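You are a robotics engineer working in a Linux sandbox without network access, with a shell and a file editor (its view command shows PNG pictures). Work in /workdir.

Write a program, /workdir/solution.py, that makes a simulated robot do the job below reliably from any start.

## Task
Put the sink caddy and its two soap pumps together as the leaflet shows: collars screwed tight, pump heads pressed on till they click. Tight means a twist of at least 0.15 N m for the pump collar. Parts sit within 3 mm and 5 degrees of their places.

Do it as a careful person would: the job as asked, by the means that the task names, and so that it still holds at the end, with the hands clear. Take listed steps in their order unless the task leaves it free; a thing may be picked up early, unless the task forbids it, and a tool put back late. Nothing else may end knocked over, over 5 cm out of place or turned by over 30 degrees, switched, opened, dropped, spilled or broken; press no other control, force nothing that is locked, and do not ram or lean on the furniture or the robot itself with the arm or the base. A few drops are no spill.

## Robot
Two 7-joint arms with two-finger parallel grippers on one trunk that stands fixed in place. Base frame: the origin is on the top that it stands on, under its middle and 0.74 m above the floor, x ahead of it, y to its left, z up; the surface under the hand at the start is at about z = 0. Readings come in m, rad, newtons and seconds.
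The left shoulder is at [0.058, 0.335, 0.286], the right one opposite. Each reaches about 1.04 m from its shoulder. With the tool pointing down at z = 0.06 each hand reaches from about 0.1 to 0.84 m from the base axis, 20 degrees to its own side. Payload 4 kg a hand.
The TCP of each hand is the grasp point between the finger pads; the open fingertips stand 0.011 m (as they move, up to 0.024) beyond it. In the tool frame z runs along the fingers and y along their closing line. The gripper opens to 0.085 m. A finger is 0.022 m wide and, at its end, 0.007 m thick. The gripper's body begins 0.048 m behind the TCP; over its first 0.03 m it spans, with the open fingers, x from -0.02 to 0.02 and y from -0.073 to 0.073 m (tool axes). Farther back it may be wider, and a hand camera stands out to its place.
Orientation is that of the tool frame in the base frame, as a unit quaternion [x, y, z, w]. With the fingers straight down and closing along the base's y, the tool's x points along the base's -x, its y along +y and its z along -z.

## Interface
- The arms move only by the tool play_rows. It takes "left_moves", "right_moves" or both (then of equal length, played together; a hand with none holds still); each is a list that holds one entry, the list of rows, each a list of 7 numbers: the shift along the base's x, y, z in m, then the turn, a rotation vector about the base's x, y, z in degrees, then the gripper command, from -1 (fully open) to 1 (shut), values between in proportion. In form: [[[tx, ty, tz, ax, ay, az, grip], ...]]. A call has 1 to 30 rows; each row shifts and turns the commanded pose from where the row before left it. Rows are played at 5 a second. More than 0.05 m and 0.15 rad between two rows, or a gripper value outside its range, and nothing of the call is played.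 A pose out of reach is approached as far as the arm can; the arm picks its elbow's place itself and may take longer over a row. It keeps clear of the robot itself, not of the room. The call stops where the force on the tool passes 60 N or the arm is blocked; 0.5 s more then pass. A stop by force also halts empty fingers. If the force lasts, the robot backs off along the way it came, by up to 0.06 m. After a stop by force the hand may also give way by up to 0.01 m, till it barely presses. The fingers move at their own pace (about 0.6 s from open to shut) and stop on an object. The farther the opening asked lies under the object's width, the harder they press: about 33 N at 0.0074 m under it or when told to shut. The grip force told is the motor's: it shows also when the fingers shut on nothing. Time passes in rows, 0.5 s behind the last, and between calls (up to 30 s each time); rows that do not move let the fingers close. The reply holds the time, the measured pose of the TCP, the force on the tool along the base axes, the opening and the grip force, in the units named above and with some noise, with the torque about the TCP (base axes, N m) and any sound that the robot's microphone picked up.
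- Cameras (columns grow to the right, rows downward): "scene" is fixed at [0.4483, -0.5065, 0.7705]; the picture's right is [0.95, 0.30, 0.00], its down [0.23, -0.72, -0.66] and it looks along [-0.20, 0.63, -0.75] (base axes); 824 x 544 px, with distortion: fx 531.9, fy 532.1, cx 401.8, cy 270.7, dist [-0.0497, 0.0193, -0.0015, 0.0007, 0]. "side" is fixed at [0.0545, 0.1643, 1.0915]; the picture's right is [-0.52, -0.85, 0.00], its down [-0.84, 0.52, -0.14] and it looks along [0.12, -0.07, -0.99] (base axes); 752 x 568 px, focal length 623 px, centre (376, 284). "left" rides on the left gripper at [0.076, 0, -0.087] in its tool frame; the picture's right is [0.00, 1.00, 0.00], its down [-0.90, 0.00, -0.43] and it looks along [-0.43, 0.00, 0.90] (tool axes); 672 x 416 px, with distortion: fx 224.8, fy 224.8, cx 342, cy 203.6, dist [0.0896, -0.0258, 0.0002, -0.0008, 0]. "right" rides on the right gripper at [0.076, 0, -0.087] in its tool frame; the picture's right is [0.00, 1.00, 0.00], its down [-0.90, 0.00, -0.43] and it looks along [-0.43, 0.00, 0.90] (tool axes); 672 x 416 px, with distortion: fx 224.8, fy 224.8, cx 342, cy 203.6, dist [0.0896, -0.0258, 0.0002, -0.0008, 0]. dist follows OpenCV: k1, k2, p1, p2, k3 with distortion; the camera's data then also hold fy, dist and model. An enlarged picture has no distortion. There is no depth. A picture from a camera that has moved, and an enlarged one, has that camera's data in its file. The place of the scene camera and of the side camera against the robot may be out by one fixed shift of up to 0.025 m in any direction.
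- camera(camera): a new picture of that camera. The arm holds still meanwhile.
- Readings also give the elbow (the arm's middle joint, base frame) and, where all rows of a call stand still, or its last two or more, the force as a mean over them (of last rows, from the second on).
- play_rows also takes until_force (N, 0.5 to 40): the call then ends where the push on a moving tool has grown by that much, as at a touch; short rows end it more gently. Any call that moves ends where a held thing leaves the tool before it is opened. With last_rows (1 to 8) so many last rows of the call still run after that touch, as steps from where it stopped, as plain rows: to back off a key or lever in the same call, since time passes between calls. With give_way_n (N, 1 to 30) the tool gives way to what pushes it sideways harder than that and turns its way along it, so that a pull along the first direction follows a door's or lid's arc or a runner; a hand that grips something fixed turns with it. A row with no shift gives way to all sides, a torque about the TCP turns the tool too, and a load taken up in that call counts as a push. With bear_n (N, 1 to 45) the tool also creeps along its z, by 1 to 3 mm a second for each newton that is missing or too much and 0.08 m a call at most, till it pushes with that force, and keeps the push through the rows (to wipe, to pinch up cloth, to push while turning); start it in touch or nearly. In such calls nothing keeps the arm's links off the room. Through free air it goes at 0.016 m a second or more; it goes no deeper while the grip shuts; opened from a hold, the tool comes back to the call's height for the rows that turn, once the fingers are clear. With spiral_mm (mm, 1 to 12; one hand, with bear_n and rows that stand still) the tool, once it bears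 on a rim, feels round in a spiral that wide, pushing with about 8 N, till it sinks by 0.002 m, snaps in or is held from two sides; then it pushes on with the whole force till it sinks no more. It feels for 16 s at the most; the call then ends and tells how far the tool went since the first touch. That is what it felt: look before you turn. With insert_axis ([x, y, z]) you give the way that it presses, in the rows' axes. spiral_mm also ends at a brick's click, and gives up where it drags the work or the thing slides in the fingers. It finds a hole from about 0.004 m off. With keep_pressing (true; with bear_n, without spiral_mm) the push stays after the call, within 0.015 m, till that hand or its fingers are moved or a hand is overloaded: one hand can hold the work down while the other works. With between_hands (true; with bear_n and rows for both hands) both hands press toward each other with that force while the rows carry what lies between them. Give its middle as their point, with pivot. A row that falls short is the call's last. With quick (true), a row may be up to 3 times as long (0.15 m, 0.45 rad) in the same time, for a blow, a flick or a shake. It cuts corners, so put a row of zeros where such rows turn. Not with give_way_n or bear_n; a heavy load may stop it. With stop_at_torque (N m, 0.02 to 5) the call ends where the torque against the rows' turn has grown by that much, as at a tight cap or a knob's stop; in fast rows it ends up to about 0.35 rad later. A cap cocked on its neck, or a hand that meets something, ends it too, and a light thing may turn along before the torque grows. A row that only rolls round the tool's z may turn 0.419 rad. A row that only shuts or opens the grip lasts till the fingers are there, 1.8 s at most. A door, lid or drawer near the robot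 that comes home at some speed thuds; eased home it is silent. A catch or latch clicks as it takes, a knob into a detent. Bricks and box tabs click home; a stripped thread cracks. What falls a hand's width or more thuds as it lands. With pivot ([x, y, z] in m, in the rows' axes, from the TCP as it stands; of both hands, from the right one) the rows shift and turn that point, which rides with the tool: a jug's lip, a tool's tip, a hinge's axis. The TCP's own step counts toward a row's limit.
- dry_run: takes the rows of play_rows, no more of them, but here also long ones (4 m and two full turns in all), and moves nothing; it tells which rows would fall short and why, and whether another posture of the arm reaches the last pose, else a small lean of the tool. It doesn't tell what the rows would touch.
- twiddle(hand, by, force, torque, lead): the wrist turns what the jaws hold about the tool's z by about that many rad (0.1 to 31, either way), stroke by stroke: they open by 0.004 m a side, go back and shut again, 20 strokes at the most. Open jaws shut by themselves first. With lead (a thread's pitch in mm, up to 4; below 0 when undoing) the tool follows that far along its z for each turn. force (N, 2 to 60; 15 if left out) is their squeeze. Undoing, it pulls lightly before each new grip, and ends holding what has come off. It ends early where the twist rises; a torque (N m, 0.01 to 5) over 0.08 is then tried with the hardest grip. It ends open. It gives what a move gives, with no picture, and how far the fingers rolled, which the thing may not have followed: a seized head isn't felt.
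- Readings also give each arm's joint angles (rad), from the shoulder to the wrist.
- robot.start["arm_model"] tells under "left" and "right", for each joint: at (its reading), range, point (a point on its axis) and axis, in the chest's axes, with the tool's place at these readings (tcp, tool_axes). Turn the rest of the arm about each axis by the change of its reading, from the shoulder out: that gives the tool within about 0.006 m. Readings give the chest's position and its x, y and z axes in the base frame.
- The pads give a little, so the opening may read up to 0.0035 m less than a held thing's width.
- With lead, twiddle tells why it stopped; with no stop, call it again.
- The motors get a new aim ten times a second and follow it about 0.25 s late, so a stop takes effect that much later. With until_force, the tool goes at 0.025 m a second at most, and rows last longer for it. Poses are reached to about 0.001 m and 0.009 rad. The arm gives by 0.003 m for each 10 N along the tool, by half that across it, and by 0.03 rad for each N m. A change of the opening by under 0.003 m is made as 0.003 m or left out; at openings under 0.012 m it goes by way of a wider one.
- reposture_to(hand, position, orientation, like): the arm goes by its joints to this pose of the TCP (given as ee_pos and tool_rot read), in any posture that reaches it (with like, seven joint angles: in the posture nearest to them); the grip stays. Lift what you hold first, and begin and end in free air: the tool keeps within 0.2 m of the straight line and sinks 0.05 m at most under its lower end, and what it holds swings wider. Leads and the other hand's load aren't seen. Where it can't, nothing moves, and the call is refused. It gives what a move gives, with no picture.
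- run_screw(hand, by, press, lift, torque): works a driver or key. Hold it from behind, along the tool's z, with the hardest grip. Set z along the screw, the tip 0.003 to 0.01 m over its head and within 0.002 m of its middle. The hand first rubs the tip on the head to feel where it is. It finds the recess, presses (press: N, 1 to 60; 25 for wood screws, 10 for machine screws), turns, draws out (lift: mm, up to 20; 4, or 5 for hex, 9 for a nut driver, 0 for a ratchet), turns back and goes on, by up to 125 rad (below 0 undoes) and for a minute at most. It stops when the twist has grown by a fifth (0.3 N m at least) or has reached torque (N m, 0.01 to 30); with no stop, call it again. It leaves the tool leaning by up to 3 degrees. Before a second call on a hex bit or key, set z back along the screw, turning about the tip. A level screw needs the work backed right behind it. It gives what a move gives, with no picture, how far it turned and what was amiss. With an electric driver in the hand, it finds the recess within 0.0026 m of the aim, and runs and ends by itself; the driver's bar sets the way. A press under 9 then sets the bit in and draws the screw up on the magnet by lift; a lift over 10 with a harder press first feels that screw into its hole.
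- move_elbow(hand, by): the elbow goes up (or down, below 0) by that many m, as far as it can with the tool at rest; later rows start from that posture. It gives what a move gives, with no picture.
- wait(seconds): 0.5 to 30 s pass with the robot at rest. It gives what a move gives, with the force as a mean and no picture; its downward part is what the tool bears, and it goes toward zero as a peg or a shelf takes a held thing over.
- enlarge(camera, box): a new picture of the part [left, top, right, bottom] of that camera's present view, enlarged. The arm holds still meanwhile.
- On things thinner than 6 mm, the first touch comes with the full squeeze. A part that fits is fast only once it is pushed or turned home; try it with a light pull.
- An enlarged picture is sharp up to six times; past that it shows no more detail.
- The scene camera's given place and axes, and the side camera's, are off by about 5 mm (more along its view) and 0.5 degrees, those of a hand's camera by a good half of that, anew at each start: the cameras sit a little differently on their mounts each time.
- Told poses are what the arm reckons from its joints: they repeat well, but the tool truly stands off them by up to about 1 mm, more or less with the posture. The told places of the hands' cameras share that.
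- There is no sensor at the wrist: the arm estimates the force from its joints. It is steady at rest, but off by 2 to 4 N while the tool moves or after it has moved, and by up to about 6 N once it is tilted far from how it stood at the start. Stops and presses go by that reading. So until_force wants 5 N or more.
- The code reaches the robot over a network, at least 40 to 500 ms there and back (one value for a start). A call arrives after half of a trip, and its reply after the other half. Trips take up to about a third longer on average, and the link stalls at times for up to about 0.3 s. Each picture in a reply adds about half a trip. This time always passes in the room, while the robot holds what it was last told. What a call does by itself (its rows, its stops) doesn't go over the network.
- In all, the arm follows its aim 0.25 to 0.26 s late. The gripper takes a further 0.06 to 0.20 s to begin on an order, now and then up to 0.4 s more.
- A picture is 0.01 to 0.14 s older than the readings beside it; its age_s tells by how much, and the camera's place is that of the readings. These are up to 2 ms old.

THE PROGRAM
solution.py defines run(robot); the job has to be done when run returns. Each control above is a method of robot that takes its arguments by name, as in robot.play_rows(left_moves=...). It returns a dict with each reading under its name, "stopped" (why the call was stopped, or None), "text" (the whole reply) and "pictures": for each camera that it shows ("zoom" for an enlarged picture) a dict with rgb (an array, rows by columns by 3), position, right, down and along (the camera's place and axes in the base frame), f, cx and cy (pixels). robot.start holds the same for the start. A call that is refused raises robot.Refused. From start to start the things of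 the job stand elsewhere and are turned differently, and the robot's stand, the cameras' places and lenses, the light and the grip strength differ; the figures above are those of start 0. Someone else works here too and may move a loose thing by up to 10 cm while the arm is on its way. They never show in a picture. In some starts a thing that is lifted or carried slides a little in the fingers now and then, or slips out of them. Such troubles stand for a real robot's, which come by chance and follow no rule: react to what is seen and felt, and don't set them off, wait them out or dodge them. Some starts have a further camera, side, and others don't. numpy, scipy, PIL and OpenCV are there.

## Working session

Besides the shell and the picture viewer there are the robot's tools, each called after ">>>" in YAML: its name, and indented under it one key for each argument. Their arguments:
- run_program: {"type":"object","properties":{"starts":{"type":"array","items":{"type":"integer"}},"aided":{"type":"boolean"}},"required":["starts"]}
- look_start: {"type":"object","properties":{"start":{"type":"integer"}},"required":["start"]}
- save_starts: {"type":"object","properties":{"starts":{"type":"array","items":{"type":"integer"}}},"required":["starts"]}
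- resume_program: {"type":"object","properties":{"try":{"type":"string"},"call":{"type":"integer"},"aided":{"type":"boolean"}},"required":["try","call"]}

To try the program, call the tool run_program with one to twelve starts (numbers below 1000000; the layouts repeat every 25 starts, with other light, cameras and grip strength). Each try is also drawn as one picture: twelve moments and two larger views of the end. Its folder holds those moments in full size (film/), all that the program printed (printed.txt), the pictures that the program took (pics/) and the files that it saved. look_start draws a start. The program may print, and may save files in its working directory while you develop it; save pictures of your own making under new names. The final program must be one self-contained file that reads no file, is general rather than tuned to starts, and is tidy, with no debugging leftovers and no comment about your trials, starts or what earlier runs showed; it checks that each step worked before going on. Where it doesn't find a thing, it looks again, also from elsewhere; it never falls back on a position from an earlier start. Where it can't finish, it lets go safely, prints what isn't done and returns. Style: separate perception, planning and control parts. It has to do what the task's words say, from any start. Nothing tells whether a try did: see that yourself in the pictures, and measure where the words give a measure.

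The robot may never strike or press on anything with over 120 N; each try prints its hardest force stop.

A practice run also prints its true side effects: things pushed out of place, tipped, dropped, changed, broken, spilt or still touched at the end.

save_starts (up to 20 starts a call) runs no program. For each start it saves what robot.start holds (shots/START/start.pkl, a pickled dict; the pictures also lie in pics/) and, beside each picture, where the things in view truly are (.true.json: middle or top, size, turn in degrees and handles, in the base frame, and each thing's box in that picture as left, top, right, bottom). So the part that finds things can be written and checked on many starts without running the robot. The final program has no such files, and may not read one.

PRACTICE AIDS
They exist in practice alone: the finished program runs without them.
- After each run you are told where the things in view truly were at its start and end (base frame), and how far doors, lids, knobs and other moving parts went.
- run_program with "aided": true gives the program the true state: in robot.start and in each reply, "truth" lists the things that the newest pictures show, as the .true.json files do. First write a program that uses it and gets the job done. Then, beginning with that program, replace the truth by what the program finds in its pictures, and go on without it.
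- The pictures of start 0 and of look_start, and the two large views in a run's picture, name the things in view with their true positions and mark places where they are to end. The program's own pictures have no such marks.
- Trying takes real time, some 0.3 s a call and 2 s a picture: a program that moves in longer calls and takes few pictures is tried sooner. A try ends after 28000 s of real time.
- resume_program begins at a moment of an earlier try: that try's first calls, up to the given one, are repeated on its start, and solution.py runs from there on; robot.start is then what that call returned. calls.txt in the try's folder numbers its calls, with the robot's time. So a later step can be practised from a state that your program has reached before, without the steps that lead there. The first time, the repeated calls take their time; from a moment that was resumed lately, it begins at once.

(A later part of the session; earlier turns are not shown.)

```bash
cd /workdir; cat src/60_planning.py
```

```text
# ======================================================================================
# Planning: grasps, clearance and paths
# ======================================================================================

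TRAVEL_HEIGHT = 0.135
TRAVEL_GAP = 0.02
FINGER_PLAY = 0.014
RELEASE_PLAY = 0.007
PITCHES = np.radians([0, 15, -15, 30, -30, 45, -45, 60, -60, 75, -75, 90, -90, 105, -105, 120, -120, 135, -135])


class Trouble(Exception):
    """Something did not go as planned."""


def pad_centre(shape):
    """The point of the tool frame about which the pads hold a part."""
    return UP * (fingertip(shape.width) - 0.008)


def grasp(shape, hold, pitch, side):
    """The tool's pose, in a part's frame, whose fingers reach down to the height `hold`."""
    axes = tool_axes(side, pitch)
    return Pose(UP * (hold + 0.008 * abs(math.cos(pitch)) + 0.011 * abs(math.sin(pitch))) - axes @ pad_centre(shape), axes)


@functools.cache
def grasps_of(shape):
    """Rows of (tool pose, cost, family); grasps of one family cannot be told apart once the part is held."""
    sides = np.radians([0, 15, -15, 30, -30, 180, 165, -165, 150, -150]) if shape is HEAD else shape.turns()
    return [(grasp(shape, hold, pitch, side), 0.3 * rank + (shape is HEAD) * 2 * abs(math.sin(side)),
             (hold, pitch, side * (shape is HEAD)))
            for rank, hold in enumerate(shape.holds) for pitch in PITCHES for side in sides]


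class Berth:
    """Where a part is to be left: its pose there, and how far it slides straight down into it."""

    def __init__(self, shape, pose, depth=0.01):
        self.shape, self.pose, self.depth = shape, pose, depth


class Dock:
    """Where one hand takes or leaves a part: the part's pose there, how it sits in the hand, and the way out.

    The way leads straight up by `depth` and then along `out`, until the part has come up by `rise`.
    """

    def __init__(self, arm, shape, pose, in_hand, depth, cost=0.0, family=None):
        self.arm, self.shape, self.pose, self.in_hand = arm, shape, pose, in_hand
        self.depth, self.cost, self.family, self.out = depth, cost, family, UP
        self.tool = pose @ in_hand.inverse()
        self.rise = max(TRAVEL_HEIGHT - pose.p[2] - (shape.corners @ pose.R[2]).min(), depth + 0.05)

    def above(self, height):
        return self.tool.shifted(UP * min(height, self.depth) + self.out * max(height - self.depth, 0))

    @property
    def hover(self):
        return self.above(self.rise)

    def follow(self, pose):
        """Keeps the open hand's aim on a part that is found a little off."""
        change, centre = pose @ self.pose.inverse(), pad_centre(self.shape)
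        axes = turn(UP, change.yaw) @ self.tool.R
        self.pose, self.tool = pose, Pose(change.apply(self.tool.apply(centre)) - axes @ centre, axes)

    def reseat(self, pose, in_hand):
        """Aims the held part anew at a pose, or at the turn of it that looks the same and is nearest."""
        twist = (pose.inverse() @ self.tool @ in_hand).yaw
        left_over = wrap(twist, 2 * math.pi / self.shape.repeats) if self.shape.repeats else 0.0
        self.pose, self.in_hand = pose.spun(twist - left_over), in_hand
        self.tool = self.pose @ in_hand.inverse()


class Planner:
    """Finds grasps, places and paths that keep clear of everything known."""

    def __init__(self, world, arms):
        self.world, self.arms = world, arms
        self.random = np.random.default_rng(0)
        self.refused = []
        self.visited = {arm.side: [] for arm in arms}
        self.working = None
        self.aside = {}

    # ---- clearance ----

    @staticmethod
    def body(arm, q, opening, load=None, tool=None):
        """Centres, radii and least gaps of the balls that cover hand, load and links at these joint angles."""
        p, R, joints, _ = arm.kinematics.forward(q)
        if tool:
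            p, R = tool.p[None], tool.R[None]
        balls = hand_balls(opening)
        if load is not None:
            balls = np.r_[balls, np.c_[load, np.zeros(len(load)), np.full(len(load), 0.001)]]
        links = [joints[:, 1] + s * (joints[:, 3] - joints[:, 1]) for s in (0.45, 0.6, 0.75, 0.9)]
        links += [joints[:, 3] + s * (joints[:, 5] - joints[:, 3]) for s in np.linspace(0, 1, 7)]
        centres = np.concatenate([p[:, None] + balls[:, :3] @ R.transpose(0, 2, 1), np.stack(links, 1)], 1)
        return (centres, np.r_[balls[:, 3], np.full(len(links), LINK_RADIUS + 0.008)],
                np.r_[balls[:, 4], np.full(len(links), 0.012)])

    def other(self, arm):
        return self.arms[1 - self.arms.index(arm)]

    def gaps(self, arm, q, opening, load=None, ignore=(), other_arm=False):
        """Each ball's room to spare toward the obstacles, and its height over the table.

        The other arm counts where it is now if `other_arm` is set, and else where it stands aside."""
        centres, radii, least = self.body(arm, q, opening, load)
        distance, other = self.world.distance(centres, ignore), self.other(arm)
        joints = other.joints if other_arm else self.aside.get(other.side)
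        if joints is not None:
            balls, sizes, _ = self.body(other, joints[None], other.opening)
            big = sizes > 0.011
            apart = spatial.distance.cdist(centres.reshape(-1, 3), balls[0, big]) - sizes[big] - 0.02
            distance = np.minimum(distance, apart.min(1).reshape(distance.shape))
        return distance - radii - least, centres[..., 2] - radii - least

    def strain(self, arm, poses, opening, load=None, ignore=(), other_arm=False):
        """How awkward each pose is for this arm; infinite where it cannot be taken."""
        p, R = np.array([pose.p for pose in poses]), np.array([pose.R for pose in poses])
        cost = np.full(len(poses), np.inf)
        q, room = arm.kinematics.inverse(p, R)
        reached = np.flatnonzero(room > 0.04)
        for rows in np.array_split(reached, 1 + len(reached) // 400) if len(reached) else ():
            gap, height = self.gaps(arm, q[rows], opening, load, ignore, other_arm)
            near = np.exp(-np.maximum(gap, 0) / 0.006)
            crowding = 0.03 * near.sum(1) + 0.4 * near[:, :FINGERTIP_BALLS].max(1) + 2 * near[:, FINGERTIP_BALLS:].max(1)
            posture = 2 * np.exp(-room[rows] / 0.15) + 0.6 * np.exp(-(q[rows, 1] / 0.15) ** 2)
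            cost[rows] = np.where((gap.min(1) > 0) & (height.min(1) > -0.002), crowding + posture, np.inf)
        for side, pose in self.refused:
            if side == arm.side:
                cost += (np.linalg.norm(p - pose.p, axis=1) < 0.05) * (1 + 3 * (np.sum(R * pose.R, (1, 2)) > 2.8))
        return cost

    def refuse(self, arm, pose):
        """Makes a pose that did not work out, and those like it, a poorer choice."""
        self.refused.append((arm.side, pose))

    # ---- taking and leaving parts ----

    def rate(self, docks, play, ignore):
        """Those of one arm's docks that it can reach and draw out of, cheapest first."""
        docks = [dock for dock in docks if abs(dock.tool.R[2, 1]) < 0.2 and dock.tool.R[2, 2] < 0.05]
        if not docks:
            return []
        arm, shape = docks[0].arm, docks[0].shape
        opening = min(shape.width + play, WIDEST_OPENING)

        def passing(docks, share, weight):
            poses = [dock.above(dock.rise * share) for dock in docks]
            for dock, cost in zip(docks, self.strain(arm, poses, opening, ignore=ignore) if docks else ()):
                dock.cost += weight * cost
            return [dock for dock in docks if np.isfinite(dock.cost)]

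        docks = passing(docks, 0, 1)
        for dock in list(docks):
            tilt = math.acos(min(1, -dock.tool.R[2, 2]))
            dock.cost += tilt * (1.2 if dock.tool.R[2, 0] > 0 else 1.6)
            if 0.2 < tilt < 1.25:
                docks.append(copy.copy(dock))
                docks[-1].out, docks[-1].cost = dock.tool.R[:, 2] / dock.tool.R[2, 2], dock.cost + 1
        for share in (1, 0.7, 0.45, 0.25, 0.1):
            docks = passing(docks, share, 0.2)
        return sorted((dock for dock in docks if dock.out is UP or self.carries_clear(dock, ignore)), key=lambda d: d.cost)

    def carries_clear(self, dock, ignore):
        corners = dock.in_hand.apply(dock.shape.corners)
        swept = [dock.above(height).apply(corners) for height in np.linspace(dock.depth + 0.01, dock.rise, 8)]
        return self.world.distance(np.array(swept), ignore).min() > 0.003

    def picks(self, part):
        """The docks at which either arm can take a part, cheapest first."""
        return sorted((dock for arm in self.arms for dock in self.picks_by(arm, part)), key=lambda dock: dock.cost)

    def picks_by(self, arm, part):
        shape, depth = part.shape, 0.01
        while part.carrier and part.carrier.distance(part.corners + UP * depth).min() < 0.004:
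            depth += 0.005
        tips = hand_balls(shape.width)[:FINGERTIP_BALLS]
        docks = []
        for tool, cost, family in grasps_of(shape):
            tool = part.pose @ tool
            if abs(tool.R[2, 1]) < 0.1 and tool.R[2, 2] < 0.05:
                tool = tool.raised(max(0.0, 0.0015 - (tool.apply(tips[:, :3])[:, 2] - tips[:, 3]).min()))
                cost += 0.3 * (arm is not self.working) + 0.05 * np.abs(tool.R - arm.pose.R).sum()
                docks.append(Dock(arm, shape, part.pose, tool.inverse() @ part.pose, depth, cost, family))
        return self.rate(docks, FINGER_PLAY, (part,))

    def puts(self, arm, in_hand, berth, ignore=()):
        """The docks at which this arm can leave a part that it holds like this, cheapest first."""
        docks = [Dock(arm, berth.shape, berth.pose.spun(angle), in_hand, berth.depth) for angle in berth.shape.turns()]
        for dock in docks:
            dock.cost = 0.05 * np.abs(dock.tool.R - arm.pose.R).sum()
        return self.rate(docks, RELEASE_PLAY, ignore)

    def best_pick(self, part, berth, picks=None):
        """The cheapest pick after which the same hand can leave the part in the berth, and the cost of both."""
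        best, least, tried = None, np.inf, set()
        for pick in picks or self.picks(part):
            if pick.cost < least and (pick.arm, pick.family) not in tried:
                tried.add((pick.arm, pick.family))
                puts = self.puts(pick.arm, pick.in_hand, berth, (part,))
                if puts and pick.cost + puts[0].cost < least:
                    best, least = pick, pick.cost + puts[0].cost
        return best, least

    def free_spots(self, near, radius, ignore=()):
        """Points of the bare table with this much room around them; open ones near a point come first."""
        room = self.world.room
        spots = room.ground[::3, ::3][(grown(room.hull, -8) & grown(room.bare, 4))[::3, ::3]]
        gap = np.minimum(self.world.distance(spots + UP * 0.015, ignore), self.world.distance(spots + UP * 0.1, ignore))
        cost = np.where(gap > radius, np.linalg.norm((spots - near)[:, :2], axis=1) - 4 * gap, np.inf)
        while cost.min() < np.inf:
            spot = spots[cost.argmin()]
            cost[np.linalg.norm(spots - spot, axis=1) < 0.07] = np.inf
            yield spot

    def resting_places(self, shape, near, ignore=()):
        """Berths on the bare table: upright ones for a part that can stand, and lying ones for one that can lie."""
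        rests = [rest for rest in shape.rests if rest.R[2, 2] > -0.9]
        for spot in itertools.islice(self.free_spots(near, min(shape.extent + 0.02, 0.07), ignore), 14):
            for rest in rests:
                yaws = [0.0] if rest.R[2, 2] > 0.99 and shape.repeats != 1 else np.arange(6) * math.pi / 3
                yield from (Berth(shape, upright(spot, yaw) @ rest) for yaw in yaws)

    def detour(self, part, berth, picks):
        """One of the picks, and a place on the table from where the part can be taken anew and brought to its berth."""
        options = []
        for stop in self.resting_places(part.shape, (part.pose.p + berth.pose.p) / 2, (part,)) if picks else ():
            pick, cost = self.best_pick(part, stop, picks)
            if pick:
                self.world.lose(part)
                onward = self.best_pick(Part(part.shape, stop.pose), berth)[1]
                self.world.move(part, part.pose)
                options.append((cost + min(onward, 20 - 5 * stop.pose.R[2, 2]), pick, stop))
                if sum(option[0] < 10 for option in options) >= 3:
                    break
        return min(options, key=lambda option: option[0])[1:] if options else (None, None)

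    def stroke(self, arm, collar, opening):
        """The dock at which this arm begins its longest free clockwise turn of a collar, and that turn's angle."""
        bearing = math.atan2(*(collar.pose.p - arm.kinematics.shoulder)[1::-1])
        step = math.radians(10)
        tools = [upright(collar.pose.p) @ grasp(COLLAR, 0.004, 0.0, bearing - k * step) for k in range(-15, 16)]
        cost = sum(self.strain(arm, [tool.raised(h) for tool in tools], opening, ignore=(collar,)) for h in (0, 0.04, 0.08))
        runs = [(count * step - 0.5 * cost[first:first + count + 1].mean(), first, count)
                for first in range(len(tools)) for count in range(5, 18) if first + count < len(tools)]
        merit, first, count = max(runs)
        return Dock(arm, COLLAR, collar.pose, tools[first].inverse() @ collar.pose, 0.025, 3 - merit), count * step

    # ---- paths ----

    def glide(self, a, b):
        """Joint angles at short steps from a to b."""
        return np.linspace(a, b, 3 + int(np.abs(b - a) @ [50, 50, 25, 35, 15, 15, 8]))

    def way_points(self, arm, goal):
        """Poses worth passing through on the way to a goal: near both ends, drawn in, and anywhere between."""
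        post = arm.kinematics.shoulder * [1, 1, 0]
        poses, bearings = [], []
        for end in (arm.pose, goal):
            bearings.append(math.atan2(*(end.p - post)[1::-1]))
            poses += [end.raised(height) for height in (0.04, 0.08, 0.14, 0.22)]
            poses += [end.shifted(-end.R[:, 2] * back) for back in (0.05, 0.12)]
            poses += [Pose(post + heading(bearings[-1]) * reach + UP * 0.3, axes)
                      for reach in (0.19, 0.23) for axes in (end.R, tool_axes(end.yaw))]
            for shift, spin in self.random.normal(size=(30, 2, 3)) * [[0.07, 0.07, 0.04], [0.15, 0.15, 0.6]]:
                poses.append(Pose(end.p + shift + UP * 0.04, Rotation.from_rotvec(spin).as_matrix() @ end.R))
        for _ in range(200):
            bearing = self.random.uniform(min(bearings) - 0.5, max(bearings) + 0.5)
            p = post + heading(bearing) * (0.15 + 0.44 * self.random.random() ** 1.5)
            axes = tool_axes(bearing + self.random.uniform(-2.6, 2.6))
            poses.append(Pose(p + UP * self.random.uniform(0.2, 0.48), axes))
        return poses + self.visited[arm.side][-30:]

    @staticmethod
    def shortest_way(nodes, linked):
        """Indices that lead from the first node to the second over near neighbours that are `linked`, or None."""
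        lengths = spatial.distance.cdist(*[nodes * [0.4, 0.5, 0.2, 0.35, 0.2, 0.2, 0.1]] * 2) + 0.01
        near = lengths.argsort(1).argsort(1) < np.r_[50, 50, np.full(len(nodes) - 2, 14)][:, None]
        lengths *= near | near.T
        for _ in range(600):
            _, before = csgraph.dijkstra(lengths, indices=0, return_predecessors=True)
            way = [1]
            while way[0] > 0:
                way.insert(0, before[way[0]])
            if way[0] < 0:
                return None
            broken = [(i, j) for i, j in zip(way, way[1:]) if not linked(i, j)]
            if not broken:
                return way
            for i, j in broken:
                lengths[i, j] = lengths[j, i] = 0
        return None

    def route(self, arm, goal):
        """Joint angles of the corners of a free path to the goal, or None."""
        last, room = arm.kinematics.solve(goal)
        nodes = np.array([arm.joints, last])

        def margins(q):
            gap, height = self.gaps(arm, q, arm.opening, arm.load, other_arm=True)
            return gap.min(1), height.min(1)

        end_gaps, end_heights = margins(nodes)
        if room <= 0 or end_gaps[1] < -0.003:
            return None

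        def free(q):
            gap, height = margins(q)
            away = spatial.distance.cdist(arm.kinematics.forward(q)[0], [arm.pose.p, goal.p])
            return ((gap > np.minimum((end_gaps - 0.003 + 0.08 * away).min(1), TRAVEL_GAP))
                    & (height > np.minimum((end_heights + 0.3 * away).min(1), TRAVEL_HEIGHT) - 0.012))

        @functools.cache
        def linked(i, j):
            return free(self.glide(nodes[i], nodes[j])).all()

        way = [0, 1]
        if not linked(0, 1):
            poses = self.way_points(arm, goal)
            q, room = arm.kinematics.inverse(np.array([w.p for w in poses]), np.array([w.R for w in poses]))
            q = q[(room > 0.06) & (np.abs(q[:, 1]) > 0.06)]
            nodes = np.r_[nodes, q[free(q)]]
            way = self.shortest_way(nodes, linked)
            if way is None:
                return None
        corners = [0]
        while corners[-1] != 1:
            corners.append(next(j for j in reversed(way) if linked(corners[-1], j)))
        self.visited[arm.side] += [Pose(*pose) for pose in zip(*arm.kinematics.forward(nodes[corners[:-1]])[:2])]
        return list(nodes[corners])

    def parking(self, arm):
        """Poses, best first, where an idle arm stands aside on its own side."""
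        shoulder = arm.kinematics.shoulder
        outward = math.copysign(1, shoulder[1])
        options = [(bearing, reach, side) for bearing in np.radians([75, 90, 60, 110, 130, 45, 150, 25, 0])
                   for reach in (0.46, 0.4, 0.33, 0.2) for side in (0, -1.5, 1.5)]
        poses = [Pose(shoulder * [1, 1, 0] + heading(outward * b) * r + UP * 0.36, tool_axes(outward * b + s))
                 for b, r, s in options]
        cost = self.strain(arm, poses, WIDEST_OPENING, arm.load) + [abs(b - 1.3) - 4 * r + 0.1 * abs(s) for b, r, s in options]
        cost += 6 * self.world.room.off_table(np.array([pose.p for pose in poses]))
        best = [poses[i] for i in np.argsort(cost)[:6] if np.isfinite(cost[i])]
        if best:
            self.aside[arm.side] = arm.kinematics.solve(best[0])[0]
        return best
```

```bash
cd /workdir; cat src/62_leaflet.py src/70_control.py
```

```text
# ======================================================================================
# Planning: the leaflet and where to build it
# ======================================================================================

SCREWING_OPENING = 0.05


def kit():
    """All that belongs to the job, the larger things first; where any of it is, is not known yet."""
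    stand = Part(STAND)
    riders = [Part(shape, carrier=stand) for shape, _ in STAND_SEATS]
    for rider, (_, seat) in zip(riders, STAND_SEATS):
        rider.pose = seat
    loose = (AMBER_BOTTLE, GREEN_BOTTLE, BRUSH, CUP, HEAD, HEAD, COLLAR, COLLAR, SPRING, SPRING)
    return [Part(CADDY), stand, *riders, *map(Part, loose)]


class Step:
    """A part that goes `depth` down into or over the top of its `guide`, an earlier step's part, `along` the
    guide's length. Once let go, or screwed down, it `sinks` some more."""

    def __init__(self, shape, guide=None, depth=0.0, along=0.0, sinks=0.0):
        self.shape, self.guide, self.depth, self.along, self.sinks = shape, guide, depth, along, sinks
        self.part, self.done = None, False

    @property
    def below(self):
        """The steps that this one stands on, from the caddy up."""
        return [*self.guide.below, self.guide] if self.guide else []

    @property
    def name(self):
        bottle = [step.shape.name for step in self.below if step.along]
        return " for the ".join([self.shape.name, *bottle])

    @property
    def seat(self):
        """The pose at which the part is let go. The spouts point to the caddy's front."""
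        guide, yaw = self.guide.part, self.below[0].part.pose.yaw
        if self.shape is HEAD:
            yaw += wrap(self.below[1].part.pose.yaw - yaw, math.pi / 2) / 2 - math.pi / 2
        return upright(guide.pose.apply([self.along, 0, guide.shape.height]) - UP * self.depth, yaw)

    @property
    def berth(self):
        return Berth(self.shape, self.seat, self.depth + 0.008)

    @property
    def carrier(self):
        return self.below[1].part if self.shape is COLLAR else self.guide.part


def leaflet(caddy):
    """The steps in the leaflet's order: amber on the left, green on the right, seen from the front."""
    base = Step(CADDY)
    base.part = caddy
    bottles = [Step(AMBER_BOTTLE, base, 0.028, along=-POCKET), Step(GREEN_BOTTLE, base, 0.028, along=POCKET)]
    barrels = [Step(BARREL, bottle, 0.094) for bottle in bottles]
    springs = [Step(SPRING, barrel, 0.011, sinks=0.032) for barrel in barrels]
    plungers = [Step(PLUNGER, barrel, 0.017) for barrel in barrels]
    collars = [Step(COLLAR, plunger, 0.053, sinks=0.01) for plunger in plungers]
    heads = [Step(HEAD, plunger, 0.014) for plunger in plungers]
    cup = Step(CUP, base, 0.014, sinks=0.014)
    return [*bottles, *barrels, *springs, *plungers, *collars, *heads, cup, Step(BRUSH, cup, 0.046)]


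class Site:
    """Judges places for the caddy by how well the arms could do every step there."""

    GOOD = 3.0

    def __init__(self, planner):
        self.planner, self.arms, self.world = planner, planner.arms, planner.world
        self.caddy, = self.world.of_shape(CADDY)

    def rehearsal(self, pose, bystanders):
        """Each step for a caddy at this pose, with a planner for a world in which the steps before it are done."""
        caddy = Part(CADDY, pose)
        planner = Planner(World(self.world.shoulders, self.world.room, [caddy, *bystanders]), self.arms)
        planner.aside = self.planner.aside
        for step in leaflet(caddy):
            yield step, planner
            step.part = Part(step.shape, step.seat.raised(-step.sinks))
            planner.world.parts.append(step.part)

    def cost(self, pose):
        """The cost of the most awkward step, with a share of that of all steps."""
        costs = [0.0]
        for step, planner in self.rehearsal(pose, self.world.of_shape(STAND)):
            if step.along:
                collar = Part(COLLAR, pose @ Pose((step.along, 0, 0.109)))
                costs.append(min(planner.stroke(arm, collar, SCREWING_OPENING)[0].cost for arm in self.arms))
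            if max(costs) == np.inf:
                break
            costs.append(np.inf)
            for pitch in PITCHES[:5]:
                holds = [grasp(step.shape, step.shape.holds[0], pitch, side).inverse()
                         for side in (0, math.pi)[:1 + (step.shape is HEAD)]]
                if costs[-1] > 0.8 + 1.2 * abs(pitch):
                    puts = [dock for arm in self.arms for hold in holds for dock in planner.puts(arm, hold, step.berth)]
                    costs[-1] = min([costs[-1], *(dock.cost for dock in puts)])
        return max(costs) + 0.2 * np.mean(costs)

    def clearances(self):
        """Moves (part, pick, berth) for loose parts that no hand could take any more once it is their turn."""
        bystanders = [part for part in self.world.parts if part is not self.caddy]
        for step, planner in self.rehearsal(self.caddy.pose, bystanders):
            for part in self.world.of_shape(step.shape):
                if not part.carrier and self.caddy.distance(part.middle) < 0.3 and not planner.picks(part):
                    pick, stop = planner.detour(part, step.berth, self.planner.picks(part))
                    if pick:
                        yield part, pick, stop

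    def as_it_stands(self):
        """The cost of building where the caddy is, and its pose with the better of its long sides as the front."""
        return min(((self.cost(pose), pose) for pose in (self.caddy.pose, self.caddy.pose.spun(math.pi))), key=lambda x: x[0])

    def open_places(self):
        """Free poses for the caddy, the more promising first: roomy, well within reach and not far away."""
        room = self.world.room
        below = self.world.distance(room.ground + UP * 0.015, (self.caddy,)) * grown(room.hull, -3)
        above = np.minimum(room.distance(room.ground + UP * 0.21), self.world.robot_distance(room.ground + UP * 0.25))
        reach = np.min([np.abs(np.linalg.norm((room.ground - s)[..., :2], axis=-1) - 0.42) for s in self.world.shoulders], 0)
        ease = ramp(above, 0.06, 0.16) * ramp(reach, 0.22, 0.12)
        spots = room.ground[::2, ::2][below[::2, ::2] > 0.05]
        places = []
        for yaw in np.arange(12) * math.pi / 12:
            clearance = room.at(below, spots[:, None] + upright(0 * UP, yaw).apply(CADDY.corners)).min(1)
            merit = (room.at(ease, spots + POCKET * heading(yaw)) * room.at(ease, spots - POCKET * heading(yaw))
                     + 12 * np.minimum(clearance, 0.045) - 0.4 * np.linalg.norm(spots - self.caddy.pose.p, axis=1))
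            places.append(np.c_[spots, np.full(len(spots), yaw), merit][clearance > 0.015])
        places = np.concatenate(places)
        while len(places):
            best = places[places[:, 4].argmax()]
            yield upright(best[:3], best[3])
            places = places[np.linalg.norm(places[:, :3] - best[:3], axis=1) + 0.1 * np.abs(wrap(places[:, 3] - best[3], math.pi)) > 0.05]

    def elsewhere(self, limit):
        """A pick and a free berth for the caddy that costs less than the limit, or (None, None)."""
        picks = self.planner.picks(self.caddy)
        best = (None, None)
        for pose in itertools.islice(self.open_places(), 20 * bool(picks)):
            berth = Berth(CADDY, pose)
            pick, _ = self.planner.best_pick(self.caddy, berth, picks)
            cost = min(self.cost(pose.spun(a)) for a in (0, math.pi)) if pick else np.inf
            if cost < limit:
                best, limit = (pick, berth), cost
            if limit < self.GOOD:
                break
        return best


# ======================================================================================
# Control: one arm
# ======================================================================================

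class OutOfReach(Trouble):
    """The arm did not get to where it was sent."""


class Slipped(Trouble):
    """The held part left the fingers."""


class Arm:
    """Drives one arm and keeps track of its readings and of what it holds."""

    def __init__(self, robot, side):
        self.robot, self.side = robot, side
        self.kinematics = Kinematics(robot.start, side)
        self.held = self.in_hand = None
        self.squeeze, self.sounds = -1.0, ""
        self.read(robot.start)

    def read(self, reply):
        reading = {key[len(self.side) + 1:]: value for key, value in reply.items() if key.startswith(self.side)}
        self.pose = Pose(reading["ee_pos"], Rotation.from_quat(reading["tool_rot"]).as_matrix())
        self.joints, self.opening = np.array(reading["joint angles"]), reading["gripper_width"]
        self.sounds += "".join(line for line in reply["text"].splitlines() if line.startswith("heard"))
        if self.held and self.opening < self.held.shape.width - 0.005:
            name = self.let_go().shape.name
            raise Slipped(f"the {name} slipped out of the {self.side} hand")
        return reply

    @property
    def carried(self):
        """The pose of the held part."""
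        return self.pose @ self.in_hand

    @property
    def load(self):
        """The corners of the held part in the tool frame."""
        return self.in_hand.apply(self.held.shape.corners) if self.held else None

    def let_go(self):
        """Notes that the part is no longer held, and where it was last."""
        part, self.held = self.held, None
        part.pose = self.carried
        return part

    def rows_through(self, poses, step):
        rows, last = [], self.pose
        for pose in poses:
            shift, spin = last.step_to(pose)
            count = max(1, math.ceil(max(np.linalg.norm(shift) / step, np.linalg.norm(spin) / min(0.14, 8 * step))))
            rows += [[*(shift / count).tolist(), *np.degrees(spin / count).tolist(), self.squeeze]] * count
            last = pose
        return rows

    def play(self, rows, **options):
        """Plays rows and tells why they did not get to their end, if they did not."""
        for first in range(0, len(rows), 30):
            batch, aim = rows[first:first + 30], self.pose
            for row in batch:
                aim = Pose(aim.p + row[:3], Rotation.from_rotvec(row[3:6], degrees=True).as_matrix() @ aim.R)
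            reply = self.read(self.robot.play_rows(**{self.side + "_moves": [batch]}, **options))
            shift, spin = self.pose.step_to(aim)
            if reply["stopped"] or np.linalg.norm(shift) > 0.006 or np.linalg.norm(spin) > 0.05:
                return reply["stopped"] or "it fell short of its aim"
        return None

    def move(self, *poses, step=0.03):
        """Straight moves through free air."""
        stopped = self.play(self.rows_through(poses, step))
        if stopped:
            raise OutOfReach(f"the {self.side} arm was stopped: {stopped}")

    def settle(self, goal):
        """A straight move that is then put right, to end exactly at the goal."""
        for _ in range(3):
            shift, spin = self.pose.step_to(goal)
            if np.linalg.norm(shift) > 0.0003 or np.linalg.norm(spin) > 0.004:
                self.move(goal, step=0.02)

    def follow(self, corners, goal):
        """Follows a path that is straight in the joints between its corners.

        Rows lead only the tool, so a stretch on which the elbow would stray is gone by the joints."""
        ends = [a + (b - a) * (k + 1) / count for a, b in zip(corners, corners[1:])
                for count in [1 + int(abs(b[0] - a[0]) / 1.3)] for k in range(count)]
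        for end in ends:
            path = np.linspace(self.joints, end, 40)
            p, R, _, _ = self.kinematics.forward(path)
            last = goal if end is ends[-1] else Pose(p[-1], R[-1])
            if self.kinematics.drift(path) < 0.35 or not self.reposture(last, end):
                spin = Rotation.from_matrix(R[1:] @ R[:-1].transpose(0, 2, 1)).magnitude()
                effort = np.r_[0, np.cumsum(np.maximum(np.linalg.norm(np.diff(p, axis=0), axis=1) / 0.04, spin / 0.13))]
                shares = np.interp(np.linspace(0, effort[-1], math.ceil(effort[-1]) + 2)[1:], effort, np.linspace(0, 1, 40))
                p, R, _, _ = self.kinematics.forward(path[0] + shares[:, None] * (end - path[0]))
                self.move(*(Pose(*pose) for pose in zip(p[:-1], R[:-1])), last, step=0.048)

    def reposture(self, goal, joints):
        """Goes to a pose by the joints; tells whether the robot took that on."""
        try:
            reply = self.robot.reposture_to(hand=self.side, position=goal.p.tolist(), like=joints.tolist(),
                                            orientation=Rotation.from_matrix(goal.R).as_quat().tolist())
        except self.robot.Refused:
            return False
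        if self.read(reply)["stopped"] or np.linalg.norm(self.pose.p - goal.p) > 0.012:
            raise OutOfReach(f"the {self.side} arm was stopped on its way: {reply['stopped']}")
        return True

    def feel(self, *poses, force=6.0, step=0.0025):
        """Moves until the tool touches something; tells whether it did."""
        return self.play(self.rows_through(poses, step), until_force=force) is not None

    def wiggle_in(self):
        """Bears down on a rim and feels round for the way in."""
        self.play([[0, 0, 0, 0, 0, 0, self.squeeze]] * 2, bear_n=8, spiral_mm=3, insert_axis=[0, 0, -1])

    def roll(self, angle):
        """Turns the hand about its own axis."""
        count = 1 + int(abs(angle) / 0.4)
        stopped = self.play([[0, 0, 0, *np.degrees(self.pose.R[:, 2] * angle / count).tolist(), self.squeeze]] * count)
        if stopped:
            raise OutOfReach(f"the {self.side} hand could not turn: {stopped}")

    def twist(self, angle, torque, lead):
        """Turns what is between the fingers and ends open. Gives how far they rolled and why they stopped."""
        reply = self.read(self.robot.twiddle(hand=self.side, by=angle, force=15, torque=torque, lead=lead))
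        self.squeeze = self.command_for(self.opening)
        return reply["fingers rolled"], reply["stopped"]

    @staticmethod
    def command_for(opening):
        return float(np.clip(1 - 2 * opening / WIDEST_OPENING, -1, 1))

    def set_opening(self, opening):
        if self.squeeze != self.command_for(opening):
            self.squeeze = self.command_for(opening)
            self.play([[0, 0, 0, 0, 0, 0, self.squeeze]])

    def rest(self, seconds):
        self.read(self.robot.wait(seconds=seconds))
```

```bash
cd /workdir; cat src/73_handling.py src/75_job.py
```

```text
# ======================================================================================
# Control: taking, fitting and leaving parts
# ======================================================================================

class Blocked(Trouble):
    """The held part would not go into its seat."""


class Handling:
    """The robot's skills, each guided by sight and checked by touch."""

    PECKS = (0.0, 0.0, 0.0015, -0.0015, 0.003, -0.003)
    TIGHT = 0.25
    THREAD_LEAD = 3

    def __init__(self, world, planner, eyes, inspector):
        self.world, self.planner, self.eyes, self.inspector = world, planner, eyes, inspector
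        self.parked, self.dock = set(), None

    # ---- getting about ----

    def travel(self, arm, goal):
        self.parked.discard(arm)
        route = self.planner.route(arm, goal)
        try:
            if route is None:
                raise OutOfReach(f"the {arm.side} arm has no free way there")
            arm.follow(route, goal)
        except OutOfReach:
            self.planner.refuse(arm, goal)
            raise

    def park(self, arm):
        for pose in () if arm in self.parked else self.planner.parking(arm):
            with contextlib.suppress(OutOfReach):
                self.travel(arm, pose)
                self.parked.add(arm)
                return

    def enter(self, dock):
        """Brings the hand over a dock, with the other arm out of its way."""
        self.park(self.planner.other(dock.arm))
        self.planner.working = dock.arm
        self.travel(dock.arm, dock.hover)
        self.dock = dock

    def rise_to(self, height):
        """Draws the hand out along its dock's way, slowly while it is close to the seat."""
        dock, arm = self.dock, self.dock.arm
        straight = dock.above(min(height, dock.depth)).p[2] - arm.pose.p[2]
        if straight > 0.001:
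            arm.move(arm.pose.raised(straight), step=0.012)
        if height > dock.depth:
            arm.move(dock.above(height))

    def withdraw(self):
        """Brings the hand back to free air from the dock that it is at."""
        if self.dock:
            if not self.dock.arm.held and self.dock.arm.squeeze == 1:
                self.dock.arm.set_opening(self.dock.shape.width + RELEASE_PLAY)
            self.rise_to(self.dock.rise)
            self.dock = None

    # ---- aiming ----

    def clear_view(self, part):
        """The height over the dock from which the camera sees the part's top past the fingertips."""
        tips = self.dock.tool.apply(pad_centre(part.shape))[2] - 0.008
        return min(part.corners[:, 2].max() - tips + 0.012 + 0.85 * part.shape.width, self.dock.rise)

    def sight(self, part, earlier=(), **leeway):
        """Measures a part from a close picture and any earlier ones, and gives them all."""
        arm = self.dock.arm
        pictures = [*earlier, self.eyes.close(arm, part.exposed)]
        if self.inspector.measure(part, pictures, 0.0015 if any(earlier) else 0.003, **leeway) is False:
            self.planner.refuse(arm, self.dock.hover)
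            self.world.lose([part, *part.carriers][-1])
            raise Trouble(f"the {part.shape.name} is not where it was")
        return pictures

    def reach_for(self, part, dock, opening):
        """Lowers the open hand around a part."""
        arm = dock.arm
        arm.set_opening(opening)
        self.enter(dock)
        pictures = self.sight(part)
        dock.follow(part.pose)
        arm.move(dock.above(self.clear_view(part)))
        self.sight(part, pictures)
        dock.follow(part.pose)
        over = max(part.corners[:, 2].max() - dock.tool.apply(pad_centre(part.shape))[2] + 0.016, 0.01)
        arm.settle(dock.above(over))
        if arm.feel(dock.above(min(over, dock.depth)), dock.tool, force=8, step=0.005):
            self.planner.refuse(arm, dock.tool)
            raise Trouble(f"the fingers met something beside the {part.shape.name}")

    def grip(self, part):
        dock, arm = self.dock, self.dock.arm
        arm.set_opening(0)
        if abs(arm.opening - part.shape.width) > 0.004:
            self.planner.refuse(arm, dock.tool)
            raise Trouble(f"the fingers did not close on the {part.shape.name}")
        arm.held, arm.in_hand = part, dock.in_hand.shifted((dock.tool.p - arm.pose.p) @ arm.pose.R * [1, 0, 1])
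        part.known, part.carrier = False, None

    def release(self, pose, carrier=None):
        part = self.dock.arm.let_go()
        part.carrier = carrier
        self.world.move(part, pose)
        self.dock.arm.set_opening(part.shape.width + RELEASE_PLAY)
        return part

    # ---- taking and leaving ----

    def take(self, part, dock):
        self.reach_for(part, dock, part.shape.width + FINGER_PLAY)
        self.grip(part)
        self.withdraw()

    def bring(self, arm, berth):
        """Carries the held part over a berth; tells whether the arm can leave it there."""
        docks = self.planner.puts(arm, arm.in_hand, berth)
        if docks:
            self.enter(docks[0])
        return bool(docks)

    def check_hold(self, pose):
        """Aims the held part at a pose, as it sits in the fingers now. A spring's coils would mislead the fit."""
        arm = self.dock.arm
        if arm.held.shape is not SPRING:
            self.inspector.measure_held(arm)
        self.dock.reseat(pose, arm.in_hand)

    def set_down(self, arm, berths):
        """Leaves the held part on the table, at the first of the berths that the arm can reach."""
        berth = next((berth for berth in berths if self.bring(arm, berth)), None)
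        if not berth:
            raise Trouble(f"there is no room to put the {arm.held.shape.name} down")
        self.check_hold(berth.pose)
        arm.move(self.dock.above(0.02), step=0.02)
        arm.feel(self.dock.above(-0.003 if berth.shape is SPRING else -0.008))
        self.release(berth.pose)
        self.withdraw()

    def aim_at(self, step):
        """Measures the step's guide from beside the held part and from right over it."""
        dock, arm, guide = self.dock, self.dock.arm, step.guide.part
        aside = dock.hover.shifted(-0.035 * heading(math.atan2(*(dock.tool.R @ [0.076, 0, -0.1])[1::-1])))
        self.rise_to(dock.rise)
        if guide.shape is not CADDY and np.isfinite(self.planner.strain(arm, [aside], arm.opening, arm.load)[0]):
            arm.move(aside)
        pictures = {part: self.sight(part) for part in dict.fromkeys([step.carrier, guide])}
        dock.reseat(step.seat, arm.in_hand)
        arm.move(dock.above(step.depth + 0.045))
        for part, earlier in pictures.items():
            self.sight(part, earlier)
        self.check_hold(step.seat)

    def fit(self, arm, step):
        """Puts the held part into its seat, trying a little to either side where it catches."""
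        if not self.bring(arm, step.berth):
            raise Blocked(f"the {step.name} cannot be fitted as it is held")
        way_in = {SPRING: self.drop_in, COLLAR: self.slip_over, HEAD: self.press_on}.get(step.shape, self.slide_in)
        for peck in self.PECKS:
            self.aim_at(step)
            self.dock.reseat(step.seat.shifted(peck * np.cross(UP, arm.pose.R[:, 1])), arm.in_hand)
            if way_in(step):
                step.part = self.release(upright(arm.carried.p, self.dock.pose.yaw), step.carrier)
                return
        self.planner.refuse(arm, self.dock.tool)
        raise Blocked(f"the {step.name} does not go in")

    def lower(self, start, end, **touch):
        """Feels down between two heights over the seat, and gives the height at which the part has stopped."""
        dock, arm = self.dock, self.dock.arm
        if start:
            arm.settle(dock.above(start))
        arm.feel(arm.pose.raised(dock.above(end).p[2] - arm.pose.p[2]), **touch)
        return arm.carried.p[2] - dock.pose.p[2]

    def slide_in(self, step):
        """For a part that goes in until it stands, or until the hand has no room to follow it."""
        end = 0.0 if step.sinks else -0.006
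        left = self.lower(step.depth + 0.006, end, step=0.003)
        if left > 0.005 and step.guide.shape is CADDY:
            self.dock.arm.wiggle_in()
            left = self.lower(None, end, step=0.003)
        return left < 0.005

    def drop_in(self, step):
        """For the spring, which is let go once it is well inside the barrel; any touch means that it is not."""
        dock, arm = self.dock, self.dock.arm
        arm.settle(dock.above(step.depth + 0.014))
        return not arm.feel(dock.tool, force=5, step=0.002)

    def slip_over(self, step):
        """For the collar: over the plunger's rod first, and then onto the bottle's neck."""
        dock, arm = self.dock, self.dock.arm
        if self.lower(step.depth + 0.006, 0.018, step=0.003) > 0.021:
            return False
        dock.reseat(Pose([*step.carrier.top[:2], dock.pose.p[2]], dock.pose.R), arm.in_hand)
        return self.lower(0.012, -0.006, step=0.002) < 0.0035

    def press_on(self, step):
        """For the head, which goes onto the rod and is pressed till it clicks."""
        self.dock.arm.sounds = ""
        if self.lower(step.depth + 0.006, 0.0, step=0.002) > 0.0105:
            return False
        self.press_home()
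        return True

    def press_home(self):
        for force in (18, 26):
            if "snap" not in self.dock.arm.sounds:
                self.lower(None, -0.012, force=force, step=0.001)

    # ---- finishing ----

    def screw(self, step):
        """Turns a collar, stroke by stroke, until it is tight."""
        collar = step.part
        dock, stroke = min((self.planner.stroke(arm, collar, SCREWING_OPENING) for arm in self.planner.arms),
                           key=lambda choice: choice[0].cost + 0.3 * (choice[0].arm is not self.planner.working))
        if not np.isfinite(dock.cost):
            raise Trouble(f"no hand can turn the {step.name}")
        arm = dock.arm
        self.reach_for(collar, dock, SCREWING_OPENING)
        start = Pose([*dock.tool.p[:2], step.carrier.top[2] + fingertip(COLLAR.width)], dock.tool.R)
        turned = 0.0
        while turned < 10 * math.pi:
            rolled, stopped = arm.twist(stroke, self.TIGHT, self.THREAD_LEAD)
            turned += rolled
            if stopped:
                break
            arm.roll(-rolled)
            arm.settle(start)
        self.dock.tool = arm.pose
        if not stopped or "torque" not in stopped:
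            raise Trouble(f"the {step.name} does not get tight: {stopped}")


# ======================================================================================
# The job
# ======================================================================================

class Job:
    """Works through the leaflet, checks each step, and sets right what goes wrong on the way."""

    ATTEMPTS = 10

    def __init__(self, robot):
        self.robot = robot
        self.arms = [Arm(robot, side) for side in ("left", "right")]
        self.world = World([arm.kinematics.shoulder for arm in self.arms], Room(), kit())
        self.planner = Planner(self.world, self.arms)
        self.eyes = Eyes(robot, self.arms, self.world)
        self.inspector = Inspector(self.eyes, self.world)
        self.hands = Handling(self.world, self.planner, self.eyes, self.inspector)
        self.survey = Survey(self.world, self.planner, self.eyes)
        self.caddy, = self.world.of_shape(CADDY)
        self.steps = leaflet(self.caddy)

    @property
    def holder(self):
        return next((arm for arm in self.arms if arm.held), None)

    @property
    def lost(self):
        """The parts whose place is unknown and does not follow from that of a carrier."""
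        held = [arm.held for arm in self.arms]
        return [part for part in self.world.parts if not part.known and not part.carrier and part not in held]

    # ---- looking ----

    def look(self, arm, fallen):
        if not arm.held:
            arm.set_opening(WIDEST_OPENING)
        self.survey.note(self.inspector.look_for(arm, self.lost, fallen))

    def look_from_elsewhere(self, interest, wanted, fallen, least=5.0):
        """Takes the best new view that an arm can get to; tells whether there was one."""
        for arm, pose in itertools.islice(self.survey.best_views(interest, wanted, least), 6):
            with contextlib.suppress(OutOfReach):
                self.hands.travel(arm, pose)
                self.look(arm, fallen)
                return True
        return False

    def explore(self):
        """Finds the parts and maps what else stands around them."""
        for arm in self.arms:
            self.eyes.calibrate(arm)
            self.look(arm, fallen=False)
        for wanted in (2, 4):
            while self.lost and self.look_from_elsewhere(1.0, wanted, fallen=wanted > 2, least=10 / wanted):
                pass
        if self.lost:
            raise Trouble("not found: " + ", ".join(part.shape.name for part in self.lost))
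        while self.look_from_elsewhere(ramp(self.survey.distance_from(self.world.parts), 0.28, 0.14), 2, False, least=12):
            pass
        self.world.room.carve(self.world.placed)

    def search(self):
        """Looks for lost parts, first around where they last were and then all over the table."""
        self.survey.begin_anew()
        self.inspector.rejected.clear()
        self.look(self.planner.working or self.arms[0], fallen=True)
        for reach, wanted, views in ((0.12, 3, 4), (0.35, 2, 5), (2.0, 2, 8)):
            for _ in range(views):
                if not self.lost:
                    return
                interest = np.exp(-(self.survey.distance_from(self.lost) / reach) ** 2)
                if not self.look_from_elsewhere(interest, wanted, fallen=True, least=1.0):
                    break
        if self.lost:
            raise Trouble("not found again: " + ", ".join(part.shape.name for part in self.lost))

    # ---- the steps ----

    def place_caddy(self):
        """Chooses the caddy's front, and moves the caddy if the arms cannot work well where it stands."""
        for arm in self.arms:
            self.planner.parking(arm)
        site = Site(self.planner)
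        cost, pose = site.as_it_stands()
        if cost > site.GOOD + 2:
            pick, berth = site.elsewhere(cost - 1)
            if pick:
                self.hands.take(self.caddy, pick)
                self.hands.set_down(pick.arm, [berth])
                cost, pose = site.as_it_stands()
        self.world.move(self.caddy, pose)

    def shift(self, part, pick, stop):
        """Takes a part and puts it down elsewhere on the table."""
        self.hands.take(part, pick)
        self.hands.set_down(pick.arm, itertools.chain([stop], self.planner.resting_places(part.shape, stop.pose.p)))

    def make_room(self):
        for move in Site(self.planner).clearances():
            self.shift(*move)

    def fetch(self, step):
        """Takes a part for the step into a hand that can fit it, by way of the table if need be."""
        fitted = [other.part for other in self.steps]
        parts = [part for part in self.world.of_shape(step.shape) if part not in fitted]
        for _ in range(4):
            part, (pick, _) = min(((part, self.planner.best_pick(part, step.berth)) for part in parts), key=lambda x: x[1][1])
            if pick:
                return self.hands.take(part, pick)
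            for part in parts:
                pick, stop = self.planner.detour(part, step.berth, self.planner.picks(part))
                if pick:
                    self.shift(part, pick, stop)
                    break
            else:
                break
        raise Trouble(f"no hand can get at the {step.name}")

    def put_aside(self):
        arm = self.holder
        self.hands.set_down(arm, self.planner.resting_places(arm.held.shape, arm.pose.p))

    def perform(self, step):
        if not step.part:
            if not self.holder:
                self.fetch(step)
            try:
                self.hands.fit(self.holder, step)
            except Blocked:
                self.hands.withdraw()
                self.put_aside()
                raise
            if step.shape in (SPRING, CUP):
                self.world.move(step.part, step.seat.raised(-step.sinks))
            self.hands.withdraw()
        if step.shape is COLLAR:
            self.hands.screw(step)
            self.world.move(step.part, step.part.pose.raised(-step.sinks))
            self.hands.withdraw()
        step.done = True

    def persist(self, action, *arguments):
        """Repeats an action until it has worked, looking first for whatever has gone astray."""
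        for _ in range(self.ATTEMPTS):
            try:
                self.hands.withdraw()
                if self.lost:
                    self.search()
                return action(*arguments)
            except Trouble as trouble:
                print(f"Setback: {trouble}.")
                if isinstance(trouble, Slipped):
                    self.arms[0].rest(2)
        raise Trouble("too many setbacks")

    def carry_out(self):
        self.explore()
        self.persist(self.place_caddy)
        self.persist(self.make_room)
        for step in self.steps:
            self.persist(self.perform, step)

    def stand_clear(self):
        """Puts down whatever is still held and takes both hands away."""
        for action in (self.hands.withdraw, lambda: self.holder and self.put_aside(), self.hands.withdraw,
                       *(functools.partial(self.hands.park, arm) for arm in self.arms)):
            with contextlib.suppress(Trouble, self.robot.Refused):
                action()


def run(robot):
    job = Job(robot)
    try:
        job.carry_out()
    except (Trouble, robot.Refused) as trouble:
        print(f"Cannot go on: {trouble}.")
    job.stand_clear()
    undone = [step.name for step in job.steps if not step.done]
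    print("Not done: " + ", ".join(undone) if undone else "All steps are done.")
```

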